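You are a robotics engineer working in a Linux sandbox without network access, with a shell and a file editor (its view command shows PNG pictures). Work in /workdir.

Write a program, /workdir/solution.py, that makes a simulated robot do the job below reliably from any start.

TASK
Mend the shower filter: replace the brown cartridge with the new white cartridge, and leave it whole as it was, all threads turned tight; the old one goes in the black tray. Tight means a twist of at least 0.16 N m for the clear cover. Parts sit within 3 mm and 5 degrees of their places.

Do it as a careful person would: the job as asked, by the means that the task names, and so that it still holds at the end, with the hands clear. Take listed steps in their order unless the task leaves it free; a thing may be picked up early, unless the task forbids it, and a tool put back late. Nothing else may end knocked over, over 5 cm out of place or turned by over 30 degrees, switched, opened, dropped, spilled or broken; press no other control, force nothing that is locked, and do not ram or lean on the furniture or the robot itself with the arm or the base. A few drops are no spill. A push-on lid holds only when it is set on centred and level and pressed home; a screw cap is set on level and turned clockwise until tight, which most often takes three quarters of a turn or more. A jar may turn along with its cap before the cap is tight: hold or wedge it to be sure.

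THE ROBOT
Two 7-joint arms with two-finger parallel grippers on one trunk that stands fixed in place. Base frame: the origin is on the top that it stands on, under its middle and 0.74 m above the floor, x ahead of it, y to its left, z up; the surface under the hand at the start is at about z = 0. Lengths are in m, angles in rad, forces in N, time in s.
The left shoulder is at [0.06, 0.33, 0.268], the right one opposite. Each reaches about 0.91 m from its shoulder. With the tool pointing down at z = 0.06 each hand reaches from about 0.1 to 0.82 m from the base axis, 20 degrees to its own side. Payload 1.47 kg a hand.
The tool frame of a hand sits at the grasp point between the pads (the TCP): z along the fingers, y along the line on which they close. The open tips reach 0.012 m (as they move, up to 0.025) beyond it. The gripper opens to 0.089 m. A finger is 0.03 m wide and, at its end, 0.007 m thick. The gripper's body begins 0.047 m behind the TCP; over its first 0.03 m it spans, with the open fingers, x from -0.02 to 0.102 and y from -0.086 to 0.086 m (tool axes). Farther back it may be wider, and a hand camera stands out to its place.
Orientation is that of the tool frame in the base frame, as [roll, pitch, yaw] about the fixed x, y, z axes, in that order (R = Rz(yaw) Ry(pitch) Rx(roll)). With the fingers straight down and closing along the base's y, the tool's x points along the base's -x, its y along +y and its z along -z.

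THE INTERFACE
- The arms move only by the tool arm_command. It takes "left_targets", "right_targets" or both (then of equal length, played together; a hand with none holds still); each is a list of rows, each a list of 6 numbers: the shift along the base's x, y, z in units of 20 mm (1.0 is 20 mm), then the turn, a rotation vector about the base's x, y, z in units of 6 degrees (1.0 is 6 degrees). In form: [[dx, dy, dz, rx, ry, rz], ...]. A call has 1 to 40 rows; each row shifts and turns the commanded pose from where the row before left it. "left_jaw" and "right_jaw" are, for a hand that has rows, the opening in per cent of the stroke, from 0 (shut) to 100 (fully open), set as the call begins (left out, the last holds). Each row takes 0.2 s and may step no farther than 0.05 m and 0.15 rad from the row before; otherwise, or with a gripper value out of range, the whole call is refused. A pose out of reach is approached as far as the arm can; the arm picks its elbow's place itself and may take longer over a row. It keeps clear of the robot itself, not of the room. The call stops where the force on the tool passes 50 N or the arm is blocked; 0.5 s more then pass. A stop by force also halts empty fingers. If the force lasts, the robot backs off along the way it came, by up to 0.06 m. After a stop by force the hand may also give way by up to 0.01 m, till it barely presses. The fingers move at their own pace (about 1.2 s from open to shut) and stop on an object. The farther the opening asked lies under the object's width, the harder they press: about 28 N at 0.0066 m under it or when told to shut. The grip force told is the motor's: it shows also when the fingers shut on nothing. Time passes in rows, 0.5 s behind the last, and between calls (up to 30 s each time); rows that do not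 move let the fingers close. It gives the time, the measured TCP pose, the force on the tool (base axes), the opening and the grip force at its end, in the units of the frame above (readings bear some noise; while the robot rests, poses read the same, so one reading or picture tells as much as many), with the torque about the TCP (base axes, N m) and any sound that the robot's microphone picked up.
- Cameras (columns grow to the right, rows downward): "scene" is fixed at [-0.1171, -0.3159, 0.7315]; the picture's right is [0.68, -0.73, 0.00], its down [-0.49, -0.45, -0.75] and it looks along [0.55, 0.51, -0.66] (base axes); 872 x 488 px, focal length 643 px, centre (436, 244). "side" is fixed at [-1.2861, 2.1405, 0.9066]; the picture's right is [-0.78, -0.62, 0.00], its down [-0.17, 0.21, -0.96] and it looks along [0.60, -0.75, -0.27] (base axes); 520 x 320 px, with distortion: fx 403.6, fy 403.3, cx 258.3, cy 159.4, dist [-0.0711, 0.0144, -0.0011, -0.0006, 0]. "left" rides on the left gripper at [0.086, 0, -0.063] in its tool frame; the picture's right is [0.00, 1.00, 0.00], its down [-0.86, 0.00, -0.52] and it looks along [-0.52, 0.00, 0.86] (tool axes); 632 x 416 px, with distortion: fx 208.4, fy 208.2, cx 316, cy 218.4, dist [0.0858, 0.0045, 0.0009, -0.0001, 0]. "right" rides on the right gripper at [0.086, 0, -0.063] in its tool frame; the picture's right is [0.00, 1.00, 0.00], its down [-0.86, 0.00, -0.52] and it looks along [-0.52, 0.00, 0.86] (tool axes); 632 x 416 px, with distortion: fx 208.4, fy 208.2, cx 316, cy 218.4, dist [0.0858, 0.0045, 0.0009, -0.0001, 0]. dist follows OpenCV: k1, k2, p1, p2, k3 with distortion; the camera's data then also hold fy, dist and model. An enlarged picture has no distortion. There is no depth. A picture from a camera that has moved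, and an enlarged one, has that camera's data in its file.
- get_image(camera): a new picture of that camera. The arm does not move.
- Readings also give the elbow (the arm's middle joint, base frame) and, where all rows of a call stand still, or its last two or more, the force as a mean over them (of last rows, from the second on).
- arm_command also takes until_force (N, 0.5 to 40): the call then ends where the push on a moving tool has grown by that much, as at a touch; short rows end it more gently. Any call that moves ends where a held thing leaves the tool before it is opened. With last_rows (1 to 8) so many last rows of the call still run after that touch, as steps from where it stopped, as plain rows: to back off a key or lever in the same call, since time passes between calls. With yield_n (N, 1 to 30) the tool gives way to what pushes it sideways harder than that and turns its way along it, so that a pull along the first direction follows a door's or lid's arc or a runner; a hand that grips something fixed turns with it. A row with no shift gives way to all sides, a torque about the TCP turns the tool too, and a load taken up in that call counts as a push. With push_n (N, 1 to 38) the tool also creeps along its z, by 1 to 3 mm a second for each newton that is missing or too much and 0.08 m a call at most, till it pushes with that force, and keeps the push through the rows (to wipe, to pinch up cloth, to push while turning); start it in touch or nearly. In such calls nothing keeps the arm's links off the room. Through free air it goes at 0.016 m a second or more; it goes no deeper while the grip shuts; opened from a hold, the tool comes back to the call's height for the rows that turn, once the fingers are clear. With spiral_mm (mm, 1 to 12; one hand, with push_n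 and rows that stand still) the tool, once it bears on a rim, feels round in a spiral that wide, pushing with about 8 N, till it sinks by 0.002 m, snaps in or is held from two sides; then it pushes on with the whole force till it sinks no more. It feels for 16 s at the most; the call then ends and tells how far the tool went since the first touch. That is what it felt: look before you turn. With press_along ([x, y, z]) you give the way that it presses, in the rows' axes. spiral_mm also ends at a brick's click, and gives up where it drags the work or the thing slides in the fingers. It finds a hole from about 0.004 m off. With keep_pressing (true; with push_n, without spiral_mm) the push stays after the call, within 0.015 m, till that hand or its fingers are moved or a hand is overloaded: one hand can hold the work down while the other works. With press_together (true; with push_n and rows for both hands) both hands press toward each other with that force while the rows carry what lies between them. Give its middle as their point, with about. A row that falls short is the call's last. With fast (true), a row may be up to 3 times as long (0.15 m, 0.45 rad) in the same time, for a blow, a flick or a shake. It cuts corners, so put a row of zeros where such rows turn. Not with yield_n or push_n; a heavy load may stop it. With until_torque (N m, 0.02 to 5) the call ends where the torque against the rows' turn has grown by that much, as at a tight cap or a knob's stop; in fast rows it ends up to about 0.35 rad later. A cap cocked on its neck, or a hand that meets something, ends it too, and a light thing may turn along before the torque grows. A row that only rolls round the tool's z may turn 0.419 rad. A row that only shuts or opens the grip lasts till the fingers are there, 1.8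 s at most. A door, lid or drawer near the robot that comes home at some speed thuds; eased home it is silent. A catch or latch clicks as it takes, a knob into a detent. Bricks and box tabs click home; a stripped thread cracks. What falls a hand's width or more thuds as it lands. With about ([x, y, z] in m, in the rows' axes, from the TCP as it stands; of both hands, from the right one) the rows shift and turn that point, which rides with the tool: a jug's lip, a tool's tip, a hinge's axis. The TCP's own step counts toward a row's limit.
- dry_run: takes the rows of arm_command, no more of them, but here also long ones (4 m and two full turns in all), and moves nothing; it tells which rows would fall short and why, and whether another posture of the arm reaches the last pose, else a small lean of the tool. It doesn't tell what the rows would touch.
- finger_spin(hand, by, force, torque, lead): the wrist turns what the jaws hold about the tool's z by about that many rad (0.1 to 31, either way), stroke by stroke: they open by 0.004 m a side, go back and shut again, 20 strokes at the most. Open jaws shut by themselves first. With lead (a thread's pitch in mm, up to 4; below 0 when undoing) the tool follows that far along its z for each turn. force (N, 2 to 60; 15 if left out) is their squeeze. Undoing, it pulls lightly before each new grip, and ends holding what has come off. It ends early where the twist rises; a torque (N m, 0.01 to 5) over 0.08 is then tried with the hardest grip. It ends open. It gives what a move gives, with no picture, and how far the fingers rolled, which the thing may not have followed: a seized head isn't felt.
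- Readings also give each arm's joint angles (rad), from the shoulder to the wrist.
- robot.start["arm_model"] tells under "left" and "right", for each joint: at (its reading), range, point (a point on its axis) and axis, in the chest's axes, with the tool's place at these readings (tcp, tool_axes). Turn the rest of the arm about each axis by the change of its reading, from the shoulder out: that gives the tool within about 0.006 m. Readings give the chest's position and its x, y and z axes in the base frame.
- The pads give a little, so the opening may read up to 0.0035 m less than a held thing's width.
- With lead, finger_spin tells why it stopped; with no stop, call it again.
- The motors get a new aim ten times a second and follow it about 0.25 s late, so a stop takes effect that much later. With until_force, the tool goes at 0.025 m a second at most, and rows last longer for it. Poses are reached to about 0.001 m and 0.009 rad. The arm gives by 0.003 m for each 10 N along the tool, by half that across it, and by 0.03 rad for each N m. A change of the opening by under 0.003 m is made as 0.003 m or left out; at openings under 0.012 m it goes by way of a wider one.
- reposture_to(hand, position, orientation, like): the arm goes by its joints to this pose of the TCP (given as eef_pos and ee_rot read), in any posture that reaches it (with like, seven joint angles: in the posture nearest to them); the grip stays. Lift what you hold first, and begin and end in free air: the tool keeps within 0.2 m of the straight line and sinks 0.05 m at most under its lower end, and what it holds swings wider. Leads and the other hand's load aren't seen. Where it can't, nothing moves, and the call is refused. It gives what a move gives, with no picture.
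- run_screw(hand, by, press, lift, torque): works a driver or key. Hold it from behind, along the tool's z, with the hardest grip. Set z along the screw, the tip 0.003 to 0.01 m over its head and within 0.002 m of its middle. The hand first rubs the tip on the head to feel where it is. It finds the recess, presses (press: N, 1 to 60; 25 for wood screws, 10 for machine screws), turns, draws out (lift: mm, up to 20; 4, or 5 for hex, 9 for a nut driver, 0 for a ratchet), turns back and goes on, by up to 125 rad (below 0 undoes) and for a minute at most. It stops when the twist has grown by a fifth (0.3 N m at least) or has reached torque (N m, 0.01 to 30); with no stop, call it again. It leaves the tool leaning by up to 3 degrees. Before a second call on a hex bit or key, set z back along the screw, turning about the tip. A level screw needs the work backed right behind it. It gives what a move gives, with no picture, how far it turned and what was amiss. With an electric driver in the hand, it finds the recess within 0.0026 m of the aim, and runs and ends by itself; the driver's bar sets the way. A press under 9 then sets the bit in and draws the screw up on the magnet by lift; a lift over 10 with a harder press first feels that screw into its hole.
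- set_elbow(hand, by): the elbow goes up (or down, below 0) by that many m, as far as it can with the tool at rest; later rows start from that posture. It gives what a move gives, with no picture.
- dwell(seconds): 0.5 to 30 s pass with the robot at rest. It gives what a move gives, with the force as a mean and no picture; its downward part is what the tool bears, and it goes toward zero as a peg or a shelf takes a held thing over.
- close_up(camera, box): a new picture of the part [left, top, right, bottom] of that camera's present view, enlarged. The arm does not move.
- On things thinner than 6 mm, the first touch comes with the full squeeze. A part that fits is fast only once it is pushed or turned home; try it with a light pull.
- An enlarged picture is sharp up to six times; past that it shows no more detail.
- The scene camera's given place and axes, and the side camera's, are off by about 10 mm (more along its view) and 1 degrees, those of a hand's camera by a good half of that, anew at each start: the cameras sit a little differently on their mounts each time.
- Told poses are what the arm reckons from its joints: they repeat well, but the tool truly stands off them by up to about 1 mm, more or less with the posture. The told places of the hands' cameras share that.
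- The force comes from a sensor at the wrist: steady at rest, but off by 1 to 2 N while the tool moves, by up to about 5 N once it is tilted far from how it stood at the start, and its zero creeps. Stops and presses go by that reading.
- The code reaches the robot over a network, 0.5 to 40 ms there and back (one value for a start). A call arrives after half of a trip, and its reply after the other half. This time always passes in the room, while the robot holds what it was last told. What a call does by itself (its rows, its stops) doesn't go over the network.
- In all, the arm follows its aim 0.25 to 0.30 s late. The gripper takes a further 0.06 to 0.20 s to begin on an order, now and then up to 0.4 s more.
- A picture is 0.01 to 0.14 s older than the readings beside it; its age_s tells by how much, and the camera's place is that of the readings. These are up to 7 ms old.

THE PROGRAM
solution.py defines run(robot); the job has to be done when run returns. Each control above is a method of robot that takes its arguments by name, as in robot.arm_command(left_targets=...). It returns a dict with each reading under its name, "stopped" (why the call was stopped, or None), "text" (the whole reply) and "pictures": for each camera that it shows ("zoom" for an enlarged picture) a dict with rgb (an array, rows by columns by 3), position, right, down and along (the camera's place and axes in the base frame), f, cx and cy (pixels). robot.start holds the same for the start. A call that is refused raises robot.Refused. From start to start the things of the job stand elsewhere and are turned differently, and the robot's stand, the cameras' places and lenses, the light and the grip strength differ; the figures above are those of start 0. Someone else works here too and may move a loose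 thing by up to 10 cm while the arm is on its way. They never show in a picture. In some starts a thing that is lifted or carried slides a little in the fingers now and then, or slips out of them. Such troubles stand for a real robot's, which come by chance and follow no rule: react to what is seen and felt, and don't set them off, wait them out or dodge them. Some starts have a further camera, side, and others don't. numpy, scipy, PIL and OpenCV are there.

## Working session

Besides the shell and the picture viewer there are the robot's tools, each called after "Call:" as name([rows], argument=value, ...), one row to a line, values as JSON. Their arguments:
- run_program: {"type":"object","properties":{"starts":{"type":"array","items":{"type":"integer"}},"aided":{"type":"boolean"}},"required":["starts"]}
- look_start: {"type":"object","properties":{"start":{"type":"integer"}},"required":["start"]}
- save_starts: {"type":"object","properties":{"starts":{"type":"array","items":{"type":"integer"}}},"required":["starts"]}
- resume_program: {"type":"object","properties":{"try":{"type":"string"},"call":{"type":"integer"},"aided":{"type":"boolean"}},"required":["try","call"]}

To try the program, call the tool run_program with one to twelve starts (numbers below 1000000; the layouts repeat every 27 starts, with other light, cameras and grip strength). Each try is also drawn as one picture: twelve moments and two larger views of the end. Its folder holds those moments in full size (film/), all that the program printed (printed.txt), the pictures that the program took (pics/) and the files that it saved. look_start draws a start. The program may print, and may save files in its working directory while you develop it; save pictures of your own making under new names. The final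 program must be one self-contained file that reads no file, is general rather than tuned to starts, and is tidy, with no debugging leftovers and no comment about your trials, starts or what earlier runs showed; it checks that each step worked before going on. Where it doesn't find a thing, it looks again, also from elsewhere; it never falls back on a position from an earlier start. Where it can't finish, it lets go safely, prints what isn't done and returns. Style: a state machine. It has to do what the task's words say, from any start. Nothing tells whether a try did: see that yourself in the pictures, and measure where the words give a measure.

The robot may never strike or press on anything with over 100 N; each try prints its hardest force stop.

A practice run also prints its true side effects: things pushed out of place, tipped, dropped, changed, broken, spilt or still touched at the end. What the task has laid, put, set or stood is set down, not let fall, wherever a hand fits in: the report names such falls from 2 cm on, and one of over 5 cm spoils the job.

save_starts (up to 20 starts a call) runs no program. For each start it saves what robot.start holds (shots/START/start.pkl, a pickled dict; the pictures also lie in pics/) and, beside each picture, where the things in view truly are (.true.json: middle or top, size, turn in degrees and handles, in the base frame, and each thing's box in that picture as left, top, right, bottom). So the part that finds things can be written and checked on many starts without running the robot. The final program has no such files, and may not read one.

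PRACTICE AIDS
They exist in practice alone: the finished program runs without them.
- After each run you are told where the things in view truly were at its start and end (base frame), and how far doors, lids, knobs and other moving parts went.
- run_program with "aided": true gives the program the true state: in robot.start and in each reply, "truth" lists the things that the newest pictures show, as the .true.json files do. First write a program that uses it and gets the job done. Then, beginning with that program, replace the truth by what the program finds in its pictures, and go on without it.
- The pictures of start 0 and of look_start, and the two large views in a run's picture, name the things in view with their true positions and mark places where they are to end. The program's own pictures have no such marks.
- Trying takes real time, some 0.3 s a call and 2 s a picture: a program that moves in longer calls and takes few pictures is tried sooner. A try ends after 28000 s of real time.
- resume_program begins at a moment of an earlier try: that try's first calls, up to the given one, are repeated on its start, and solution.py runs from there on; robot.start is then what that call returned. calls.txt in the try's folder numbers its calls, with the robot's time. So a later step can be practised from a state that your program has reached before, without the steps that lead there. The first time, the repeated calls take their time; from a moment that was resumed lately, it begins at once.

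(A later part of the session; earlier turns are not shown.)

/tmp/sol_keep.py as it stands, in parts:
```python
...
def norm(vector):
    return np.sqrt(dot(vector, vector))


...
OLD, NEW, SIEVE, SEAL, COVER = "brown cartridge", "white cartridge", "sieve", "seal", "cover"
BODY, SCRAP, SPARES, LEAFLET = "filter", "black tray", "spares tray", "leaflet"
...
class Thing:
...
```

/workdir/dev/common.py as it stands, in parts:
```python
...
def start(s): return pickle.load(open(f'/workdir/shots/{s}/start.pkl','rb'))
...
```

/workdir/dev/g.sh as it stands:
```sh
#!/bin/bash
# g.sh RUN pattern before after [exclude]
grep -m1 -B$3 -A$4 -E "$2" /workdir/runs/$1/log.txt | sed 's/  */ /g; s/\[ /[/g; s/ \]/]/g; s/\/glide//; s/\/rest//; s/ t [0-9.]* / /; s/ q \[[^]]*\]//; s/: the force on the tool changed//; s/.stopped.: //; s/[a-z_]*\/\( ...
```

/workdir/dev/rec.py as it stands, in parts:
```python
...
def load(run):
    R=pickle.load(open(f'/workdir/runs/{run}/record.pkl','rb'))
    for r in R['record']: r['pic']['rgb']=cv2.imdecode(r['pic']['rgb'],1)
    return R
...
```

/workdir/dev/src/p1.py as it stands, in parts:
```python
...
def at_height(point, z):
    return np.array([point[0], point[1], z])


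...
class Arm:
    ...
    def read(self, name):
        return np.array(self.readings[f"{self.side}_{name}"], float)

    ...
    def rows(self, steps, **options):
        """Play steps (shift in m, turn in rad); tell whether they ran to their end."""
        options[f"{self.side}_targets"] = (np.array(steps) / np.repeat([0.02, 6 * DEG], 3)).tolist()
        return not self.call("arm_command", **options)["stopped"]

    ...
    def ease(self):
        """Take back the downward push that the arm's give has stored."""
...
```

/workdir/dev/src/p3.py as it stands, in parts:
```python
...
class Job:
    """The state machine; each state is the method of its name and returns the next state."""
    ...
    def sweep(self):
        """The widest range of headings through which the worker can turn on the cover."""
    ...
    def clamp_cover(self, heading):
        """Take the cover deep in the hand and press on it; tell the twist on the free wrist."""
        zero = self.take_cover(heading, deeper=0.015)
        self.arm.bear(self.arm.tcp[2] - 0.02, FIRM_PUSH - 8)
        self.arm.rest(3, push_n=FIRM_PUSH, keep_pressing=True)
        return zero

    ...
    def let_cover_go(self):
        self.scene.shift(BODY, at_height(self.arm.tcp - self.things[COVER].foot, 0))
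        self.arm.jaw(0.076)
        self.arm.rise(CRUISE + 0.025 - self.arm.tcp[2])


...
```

Call:
run_program(starts=[28,32,33,36,37,42,50,51,53,30,49,23], aided=true)

```text
start 28: the program ran to its end; ended at 690 s after 478 calls; force stops 0; side effects: none; picture: runs/032_start28/film.png
truly, at the start (base frame, m): shower filter body middle [0.551, -0.085, 0.024], turned 95.0 degrees; white cartridge middle [0.464, -0.217, 0.054], turned 91.0 degrees; steel sieve middle [0.551, -0.085, 0.087], turned 95.0 degrees; red seal middle [0.551, -0.085, 0.097], turned 95.0 degrees; clear cover middle [0.551, -0.085, 0.078], turned 95.0 degrees; brown cartridge middle [0.551, -0.085, 0.061], turned 95.0 degrees; black tray top [0.458, 0.118, 0.005], turned 50.0 degrees; shower filter leaflet middle [0.188, 0.018, 0.133], turned 91.0 degrees; black tray middle [0.458, 0.118, 0.011], turned 50.0 degrees; spares tray middle [0.435, -0.263, 0.008], turned 91.0 degrees
truly, at the end (base frame, m): shower filter body middle [0.559, -0.074, 0.024], turned 107.0 degrees; white cartridge middle [0.559, -0.074, 0.061], turned 79.0 degrees; steel sieve middle [0.559, -0.073, 0.087], turned -175.0 degrees; red seal middle [0.559, -0.074, 0.097], turned -175.0 degrees; clear cover middle [0.559, -0.074, 0.078], turned 33.0 degrees; brown cartridge middle [0.459, 0.118, 0.054], turned 140.0 degrees; black tray top [0.458, 0.118, 0.005], turned 50.0 degrees; toy boat middle [0.5, -0.6, 0.018], turned 160.0 degrees; spares tray middle [0.435, -0.263, 0.008], turned 91.0 degrees
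screw: the cover stands 3 mm over its seat
Done: the cartridge is replaced and the cover tightened with at least 0.23 N m.
SUMMARY calls 478 pictures 82 setbacks {('SCREW', 'cover'): 1} cpu 54

start 32: the program ran to its end; ended at 654 s after 429 calls; force stops 1, the hardest at 54 N; side effects: none; picture: runs/032_start32/film.png
truly, at the start (base frame, m): shower filter body middle [0.2, 0.045, 0.024], turned -119.0 degrees; white cartridge middle [0.29, 0.189, 0.054], turned -84.0 degrees; steel sieve middle [0.2, 0.045, 0.087], turned -119.0 degrees; red seal middle [0.2, 0.045, 0.097], turned -119.0 degrees; clear cover middle [0.2, 0.045, 0.078], turned -119.0 degrees; brown cartridge middle [0.2, 0.045, 0.061], turned -119.0 degrees; black tray top [0.306, -0.107, 0.005], turned -89.0 degrees; spares tray middle [0.315, 0.237, 0.008], turned -84.0 degrees; shower filter leaflet middle [0.595, 0.005, 0.133], turned -83.0 degrees; black tray middle [0.306, -0.107, 0.011], turned -89.0 degrees
truly, at the end (base frame, m): shower filter body middle [0.205, 0.035, 0.024], turned -99.0 degrees; white cartridge middle [0.204, 0.035, 0.061], turned -145.0 degrees; steel sieve middle [0.204, 0.036, 0.087], turned -61.0 degrees; red seal middle [0.205, 0.035, 0.097], turned 21.0 degrees; clear cover middle [0.205, 0.035, 0.078], turned -10.0 degrees; brown cartridge middle [0.309, -0.104, 0.054], turned 62.0 degrees; black tray top [0.306, -0.107, 0.005], turned -89.0 degrees; toy boat middle [0.25, 0.6, 0.018], turned -20.0 degrees; spares tray middle [0.315, 0.237, 0.008], turned -84.0 degrees
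pick: the left hand has no proper grip on the sieve
Done: the cartridge is replaced and the cover tightened with at least 0.26 N m.
SUMMARY calls 429 pictures 80 setbacks {('PICK', 'sieve'): 1} cpu 49

start 33: the program ran to its end; ended at 758 s after 515 calls; force stops 0; side effects: none; picture: runs/032_start33/film.png
truly, at the start (base frame, m): shower filter body middle [0.31, 0.095, 0.024], turned -74.0 degrees; white cartridge middle [0.243, 0.267, 0.054], turned -86.0 degrees; steel sieve middle [0.31, 0.095, 0.087], turned -74.0 degrees; red seal middle [0.31, 0.095, 0.097], turned -74.0 degrees; clear cover middle [0.31, 0.095, 0.078], turned -74.0 degrees; brown cartridge middle [0.31, 0.095, 0.061], turned -74.0 degrees; black tray top [0.26, -0.075, 0.005], turned -62.0 degrees; shower filter leaflet middle [0.538, 0.122, 0.133], turned -85.0 degrees; spares tray middle [0.27, 0.314, 0.008], turned -86.0 degrees; black tray middle [0.26, -0.075, 0.011], turned -62.0 degrees
truly, at the end (base frame, m): shower filter body middle [0.321, 0.092, 0.024], turned -46.0 degrees; white cartridge middle [0.321, 0.092, 0.061], turned -119.0 degrees; steel sieve middle [0.321, 0.092, 0.087], turned -72.0 degrees; red seal middle [0.322, 0.091, 0.097], turned 174.0 degrees; clear cover middle [0.321, 0.092, 0.078], turned 35.0 degrees; brown cartridge middle [0.26, -0.076, 0.054], turned 149.0 degrees; black tray top [0.26, -0.075, 0.005], turned -62.0 degrees; spares tray middle [0.27, 0.314, 0.008], turned -86.0 degrees; toy boat middle [0.2, 0.65, 0.018], turned -20.0 degrees
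pick: the left hand has no proper grip on the seal
tighten: the cover does not get tight
tighten: the cover does not get tight
Done: the cartridge is replaced and the cover tightened with at least 0.24 N m.
SUMMARY calls 515 pictures 85 setbacks {('PICK', 'seal'): 1, ('TIGHTEN', 'cover'): 2} cpu 54

start 36: the program ran to its end; ended at 632 s after 409 calls; force stops 0; side effects: none; picture: runs/032_start36/film.png
truly, at the start (base frame, m): shower filter body middle [0.202, 0.124, 0.024], turned -124.0 degrees; white cartridge middle [0.292, 0.332, 0.054], turned -94.0 degrees; steel sieve middle [0.202, 0.123, 0.087], turned -124.0 degrees; red seal middle [0.202, 0.123, 0.097], turned -124.0 degrees; clear cover middle [0.202, 0.123, 0.078], turned -124.0 degrees; brown cartridge middle [0.202, 0.123, 0.061], turned -124.0 degrees; black tray top [0.301, -0.06, 0.005], turned -109.0 degrees; shower filter leaflet middle [0.57, 0.201, 0.133], turned -88.0 degrees; black tray middle [0.301, -0.06, 0.011], turned -109.0 degrees; spares tray middle [0.324, 0.375, 0.008], turned -94.0 degrees; toy boat middle [0.25, 0.7, 0.018], turned -20.0 degrees
truly, at the end (base frame, m): shower filter body middle [0.207, 0.11, 0.024], turned -77.0 degrees; white cartridge middle [0.206, 0.11, 0.061], turned 165.0 degrees; steel sieve middle [0.206, 0.11, 0.087], turned -136.0 degrees; red seal middle [0.206, 0.11, 0.097], turned 104.0 degrees; clear cover middle [0.207, 0.11, 0.078], turned -15.0 degrees; brown cartridge middle [0.303, -0.063, 0.054], turned 104.0 degrees; black tray top [0.301, -0.06, 0.005], turned -109.0 degrees; spares tray middle [0.324, 0.375, 0.008], turned -94.0 degrees; toy boat middle [0.25, 0.7, 0.018], turned -20.0 degrees
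Done: the cartridge is replaced and the cover tightened with at least 0.23 N m.
SUMMARY calls 409 pictures 76 setbacks {} cpu 48

start 37: the program ran to its end; ended at 810 s after 579 calls; force stops 0; side effects: none; picture: runs/032_start37/film.png
truly, at the start (base frame, m): shower filter body middle [0.523, 0.03, 0.024], turned 107.0 degrees; white cartridge middle [0.467, -0.136, 0.054], turned 84.0 degrees; steel sieve middle [0.523, 0.03, 0.087], turned 107.0 degrees; clear cover middle [0.523, 0.03, 0.078], turned 107.0 degrees; brown cartridge middle [0.523, 0.03, 0.061], turned 107.0 degrees; black tray top [0.508, 0.252, 0.005], turned 65.0 degrees; black tray middle [0.508, 0.252, 0.011], turned 65.0 degrees; spares tray middle [0.432, -0.177, 0.008], turned 84.0 degrees; shower filter leaflet middle [0.185, 0.022, 0.133], turned 89.0 degrees
truly, at the end (base frame, m): shower filter body middle [0.529, 0.031, 0.024], turned 46.0 degrees; white cartridge middle [0.529, 0.031, 0.061], turned 11.0 degrees; steel sieve middle [0.529, 0.031, 0.087], turned 45.0 degrees; red seal middle [0.529, 0.031, 0.097], turned 99.0 degrees; clear cover middle [0.529, 0.031, 0.078], turned 43.0 degrees; brown cartridge middle [0.509, 0.251, 0.054], turned -135.0 degrees; black tray top [0.508, 0.252, 0.005], turned 65.0 degrees; toy boat middle [0.5, -0.5, 0.018], turned 160.0 degrees; folding card middle [0.163, -0.74, 0.132], turned 90.0 degrees
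pick: the fingers meet something over the cover
tighten: the cover does not get tight
Done: the cartridge is replaced and the cover tightened with at least 0.24 N m.
SUMMARY calls 579 pictures 110 setbacks {('PICK', 'cover'): 1, ('TIGHTEN', 'cover'): 1} cpu 59

start 42: the program ran to its end; ended at 724 s after 474 calls; force stops 0; side effects: none; picture: runs/032_start42/film.png
truly, at the start (base frame, m): shower filter body middle [0.222, 0.146, 0.024], turned -88.0 degrees; white cartridge middle [0.299, 0.306, 0.054], turned -83.0 degrees; steel sieve middle [0.222, 0.146, 0.087], turned -88.0 degrees; red seal middle [0.222, 0.146, 0.097], turned -88.0 degrees; clear cover middle [0.222, 0.146, 0.078], turned -88.0 degrees; brown cartridge middle [0.222, 0.146, 0.061], turned -88.0 degrees; black tray top [0.234, -0.048, 0.005], turned -117.0 degrees; shower filter leaflet middle [0.577, 0.069, 0.133], turned -91.0 degrees; black tray middle [0.234, -0.048, 0.011], turned -117.0 degrees; spares tray middle [0.323, 0.354, 0.008], turned -83.0 degrees
truly, at the end (base frame, m): shower filter body middle [0.222, 0.15, 0.024], turned 174.0 degrees; white cartridge middle [0.222, 0.149, 0.061], turned 95.0 degrees; steel sieve middle [0.223, 0.149, 0.087], turned -127.0 degrees; red seal middle [0.222, 0.149, 0.097], turned -176.0 degrees; clear cover middle [0.222, 0.15, 0.078], turned 169.0 degrees; brown cartridge middle [0.235, -0.046, 0.054], turned 111.0 degrees; black tray top [0.234, -0.048, 0.005], turned -117.0 degrees; spares tray middle [0.323, 0.354, 0.008], turned -83.0 degrees; toy boat middle [0.25, 0.7, 0.018], turned -20.0 degrees
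park: the seal slipped from the fingers
tighten: the cover does not get tight
Done: the cartridge is replaced and the cover tightened with at least 0.22 N m.
SUMMARY calls 474 pictures 88 setbacks {('PARK', 'seal'): 1, ('TIGHTEN', 'cover'): 1} cpu 53

start 50: the program ran to its end; ended at 763 s after 523 calls; force stops 0; side effects: none; picture: runs/032_start50/film.png
truly, at the start (base frame, m): shower filter body middle [0.503, 0.093, 0.024], turned 64.0 degrees; white cartridge middle [0.468, -0.084, 0.054], turned 83.0 degrees; steel sieve middle [0.503, 0.093, 0.087], turned 64.0 degrees; red seal middle [0.503, 0.093, 0.097], turned 64.0 degrees; clear cover middle [0.503, 0.093, 0.078], turned 64.0 degrees; brown cartridge middle [0.503, 0.093, 0.061], turned 64.0 degrees; black tray top [0.487, 0.317, 0.005], turned 58.0 degrees; spares tray middle [0.433, -0.125, 0.008], turned 83.0 degrees; black tray middle [0.487, 0.317, 0.011], turned 58.0 degrees; shower filter leaflet middle [0.181, 0.025, 0.133], turned 91.0 degrees; toy boat middle [0.5, -0.45, 0.018], turned 160.0 degrees
truly, at the end (base frame, m): shower filter body middle [0.514, 0.109, 0.024], turned 1.0 degrees; white cartridge middle [0.513, 0.109, 0.061], turned -7.0 degrees; steel sieve middle [0.513, 0.108, 0.087], turned 21.0 degrees; red seal middle [0.513, 0.108, 0.097], turned 69.0 degrees; clear cover middle [0.514, 0.109, 0.078], turned 105.0 degrees; brown cartridge middle [0.482, 0.324, 0.054], turned 166.0 degrees; black tray top [0.487, 0.317, 0.005], turned 58.0 degrees; folding card middle [0.163, -0.69, 0.132], turned 90.0 degrees; toy boat middle [0.5, -0.45, 0.018], turned 160.0 degrees; black tray middle [0.487, 0.317, 0.011], turned 58.0 degrees
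Done: the cartridge is replaced and the cover tightened with at least 0.21 N m.
SUMMARY calls 523 pictures 95 setbacks {} cpu 56

start 51: the program ran to its end; ended at 639 s after 414 calls; force stops 0; side effects: none; picture: runs/032_start51/film.png
truly, at the start (base frame, m): shower filter body middle [0.232, 0.117, 0.024], turned -111.0 degrees; white cartridge middle [0.232, 0.264, 0.054], turned -89.0 degrees; steel sieve middle [0.232, 0.117, 0.087], turned -111.0 degrees; red seal middle [0.232, 0.117, 0.097], turned -111.0 degrees; clear cover middle [0.232, 0.117, 0.078], turned -111.0 degrees; brown cartridge middle [0.232, 0.117, 0.061], turned -111.0 degrees; black tray top [0.221, -0.052, 0.005], turned -80.0 degrees; shower filter leaflet middle [0.551, 0.095, 0.133], turned -98.0 degrees; black tray middle [0.221, -0.052, 0.011], turned -80.0 degrees; spares tray middle [0.261, 0.31, 0.008], turned -89.0 degrees; toy boat middle [0.2, 0.65, 0.018], turned -20.0 degrees
truly, at the end (base frame, m): shower filter body middle [0.237, 0.109, 0.024], turned -82.0 degrees; white cartridge middle [0.238, 0.109, 0.061], turned -158.0 degrees; steel sieve middle [0.238, 0.109, 0.087], turned 137.0 degrees; red seal middle [0.238, 0.108, 0.097], turned 137.0 degrees; clear cover middle [0.237, 0.109, 0.078], turned -101.0 degrees; brown cartridge middle [0.213, -0.052, 0.054], turned -52.0 degrees; black tray top [0.221, -0.052, 0.005], turned -80.0 degrees; spares tray middle [0.261, 0.31, 0.008], turned -89.0 degrees; toy boat middle [0.2, 0.65, 0.018], turned -20.0 degrees
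Done: the cartridge is replaced and the cover tightened with at least 0.22 N m.
SUMMARY calls 414 pictures 78 setbacks {} cpu 50

start 53: the program ran to its end; ended at 716 s after 473 calls; force stops 0; side effects: none; picture: runs/032_start53/film.png
truly, at the start (base frame, m): shower filter body middle [0.202, 0.118, 0.024], turned -81.0 degrees; white cartridge middle [0.25, 0.275, 0.054], turned -90.0 degrees; steel sieve middle [0.202, 0.118, 0.087], turned -81.0 degrees; red seal middle [0.202, 0.118, 0.097], turned -81.0 degrees; clear cover middle [0.202, 0.118, 0.078], turned -81.0 degrees; brown cartridge middle [0.202, 0.118, 0.061], turned -81.0 degrees; black tray top [0.288, -0.11, 0.005], turned -102.0 degrees; shower filter leaflet middle [0.538, 0.197, 0.133], turned -97.0 degrees; spares tray middle [0.28, 0.32, 0.008], turned -90.0 degrees; black tray middle [0.288, -0.11, 0.011], turned -102.0 degrees
truly, at the end (base frame, m): shower filter body middle [0.213, 0.109, 0.024], turned -133.0 degrees; white cartridge middle [0.212, 0.11, 0.061], turned 116.0 degrees; steel sieve middle [0.213, 0.11, 0.087], turned 76.0 degrees; red seal middle [0.212, 0.11, 0.097], turned 44.0 degrees; clear cover middle [0.213, 0.109, 0.078], turned -58.0 degrees; brown cartridge middle [0.286, -0.112, 0.054], turned 132.0 degrees; black tray top [0.288, -0.111, 0.005], turned -102.0 degrees; spares tray middle [0.28, 0.32, 0.008], turned -90.0 degrees; toy boat middle [0.2, 0.65, 0.018], turned -20.0 degrees
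pick: the white cartridge slipped from the fingers
screw: the cover stands 5 mm over its seat
Done: the cartridge is replaced and the cover tightened with at least 0.20 N m.
SUMMARY calls 473 pictures 96 setbacks {('PICK', 'white cartridge'): 1, ('SCREW', 'cover'): 1} cpu 58

start 30: the program ran to its end; ended at 621 s after 407 calls; force stops 0; side effects: none; picture: runs/032_start30/film.png
truly, at the start (base frame, m): shower filter body middle [0.223, 0.12, 0.024], turned -95.0 degrees; white cartridge middle [0.234, 0.265, 0.054], turned -94.0 degrees; steel sieve middle [0.223, 0.12, 0.087], turned -95.0 degrees; red seal middle [0.223, 0.12, 0.097], turned -95.0 degrees; clear cover middle [0.223, 0.12, 0.078], turned -95.0 degrees; brown cartridge middle [0.223, 0.12, 0.061], turned -95.0 degrees; black tray top [0.257, -0.085, 0.005], turned -95.0 degrees; shower filter leaflet middle [0.552, 0.143, 0.133], turned -101.0 degrees; spares tray middle [0.267, 0.309, 0.008], turned -94.0 degrees; black tray middle [0.257, -0.085, 0.011], turned -95.0 degrees; toy boat middle [0.2, 0.65, 0.018], turned -20.0 degrees
truly, at the end (base frame, m): shower filter body middle [0.229, 0.112, 0.024], turned -99.0 degrees; white cartridge middle [0.229, 0.112, 0.061], turned -151.0 degrees; steel sieve middle [0.229, 0.111, 0.087], turned -110.0 degrees; red seal middle [0.229, 0.111, 0.097], turned 53.0 degrees; clear cover middle [0.229, 0.112, 0.078], turned -83.0 degrees; brown cartridge middle [0.262, -0.081, 0.054], turned 89.0 degrees; black tray top [0.257, -0.085, 0.005], turned -95.0 degrees; spares tray middle [0.267, 0.309, 0.008], turned -94.0 degrees; toy boat middle [0.2, 0.65, 0.018], turned -20.0 degrees
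park: the seal slipped from the fingers
Done: the cartridge is replaced and the cover tightened with at least 0.22 N m.
SUMMARY calls 407 pictures 83 setbacks {('PARK', 'seal'): 1} cpu 54

start 49: the program ran to its end; ended at 652 s after 423 calls; force stops 0; side effects: none; picture: runs/032_start49/film.png
truly, at the start (base frame, m): shower filter body middle [0.224, 0.105, 0.024], turned -124.0 degrees; white cartridge middle [0.247, 0.276, 0.054], turned -85.0 degrees; steel sieve middle [0.224, 0.105, 0.087], turned -124.0 degrees; red seal middle [0.224, 0.105, 0.097], turned -124.0 degrees; clear cover middle [0.224, 0.105, 0.078], turned -124.0 degrees; brown cartridge middle [0.224, 0.105, 0.061], turned -124.0 degrees; black tray top [0.21, -0.078, 0.005], turned -62.0 degrees; shower filter leaflet middle [0.554, 0.062, 0.133], turned -95.0 degrees; spares tray middle [0.273, 0.324, 0.008], turned -85.0 degrees; black tray middle [0.21, -0.078, 0.011], turned -62.0 degrees; toy boat middle [0.2, 0.65, 0.018], turned -20.0 degrees
truly, at the end (base frame, m): shower filter body middle [0.231, 0.095, 0.024], turned -108.0 degrees; white cartridge middle [0.231, 0.096, 0.061], turned 166.0 degrees; steel sieve middle [0.231, 0.096, 0.087], turned 145.0 degrees; red seal middle [0.231, 0.096, 0.097], turned 54.0 degrees; clear cover middle [0.231, 0.095, 0.078], turned -39.0 degrees; brown cartridge middle [0.21, -0.081, 0.054], turned 120.0 degrees; black tray top [0.21, -0.078, 0.005], turned -62.0 degrees; spares tray middle [0.273, 0.324, 0.008], turned -85.0 degrees; toy boat middle [0.2, 0.65, 0.018], turned -20.0 degrees
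Done: the cartridge is replaced and the cover tightened with at least 0.24 N m.
SUMMARY calls 423 pictures 77 setbacks {} cpu 49

start 23: the program ran to its end; ended at 773 s after 538 calls; force stops 0; side effects: none; picture: runs/032_start23/film.png
truly, at the start (base frame, m): shower filter body middle [0.503, 0.093, 0.024], turned 64.0 degrees; white cartridge middle [0.468, -0.084, 0.054], turned 83.0 degrees; steel sieve middle [0.503, 0.093, 0.087], turned 64.0 degrees; red seal middle [0.503, 0.093, 0.097], turned 64.0 degrees; clear cover middle [0.503, 0.093, 0.078], turned 64.0 degrees; brown cartridge middle [0.503, 0.093, 0.061], turned 64.0 degrees; black tray top [0.487, 0.317, 0.005], turned 58.0 degrees; spares tray middle [0.433, -0.125, 0.008], turned 83.0 degrees; shower filter leaflet middle [0.181, 0.025, 0.133], turned 91.0 degrees; black tray middle [0.487, 0.317, 0.011], turned 58.0 degrees
truly, at the end (base frame, m): shower filter body middle [0.52, 0.102, 0.024], turned 11.0 degrees; white cartridge middle [0.52, 0.103, 0.061], turned 15.0 degrees; steel sieve middle [0.519, 0.103, 0.087], turned -35.0 degrees; red seal middle [0.519, 0.103, 0.097], turned -25.0 degrees; clear cover middle [0.52, 0.102, 0.078], turned 127.0 degrees; brown cartridge middle [0.487, 0.317, 0.054], turned -165.0 degrees; black tray top [0.487, 0.317, 0.005], turned 58.0 degrees; folding card middle [0.163, -0.69, 0.132], turned 90.0 degrees; toy boat middle [0.5, -0.45, 0.018], turned 160.0 degrees; black tray middle [0.487, 0.317, 0.011], turned 58.0 degrees
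Done: the cartridge is replaced and the cover tightened with at least 0.17 N m.
SUMMARY calls 538 pictures 109 setbacks {} cpu 61
```

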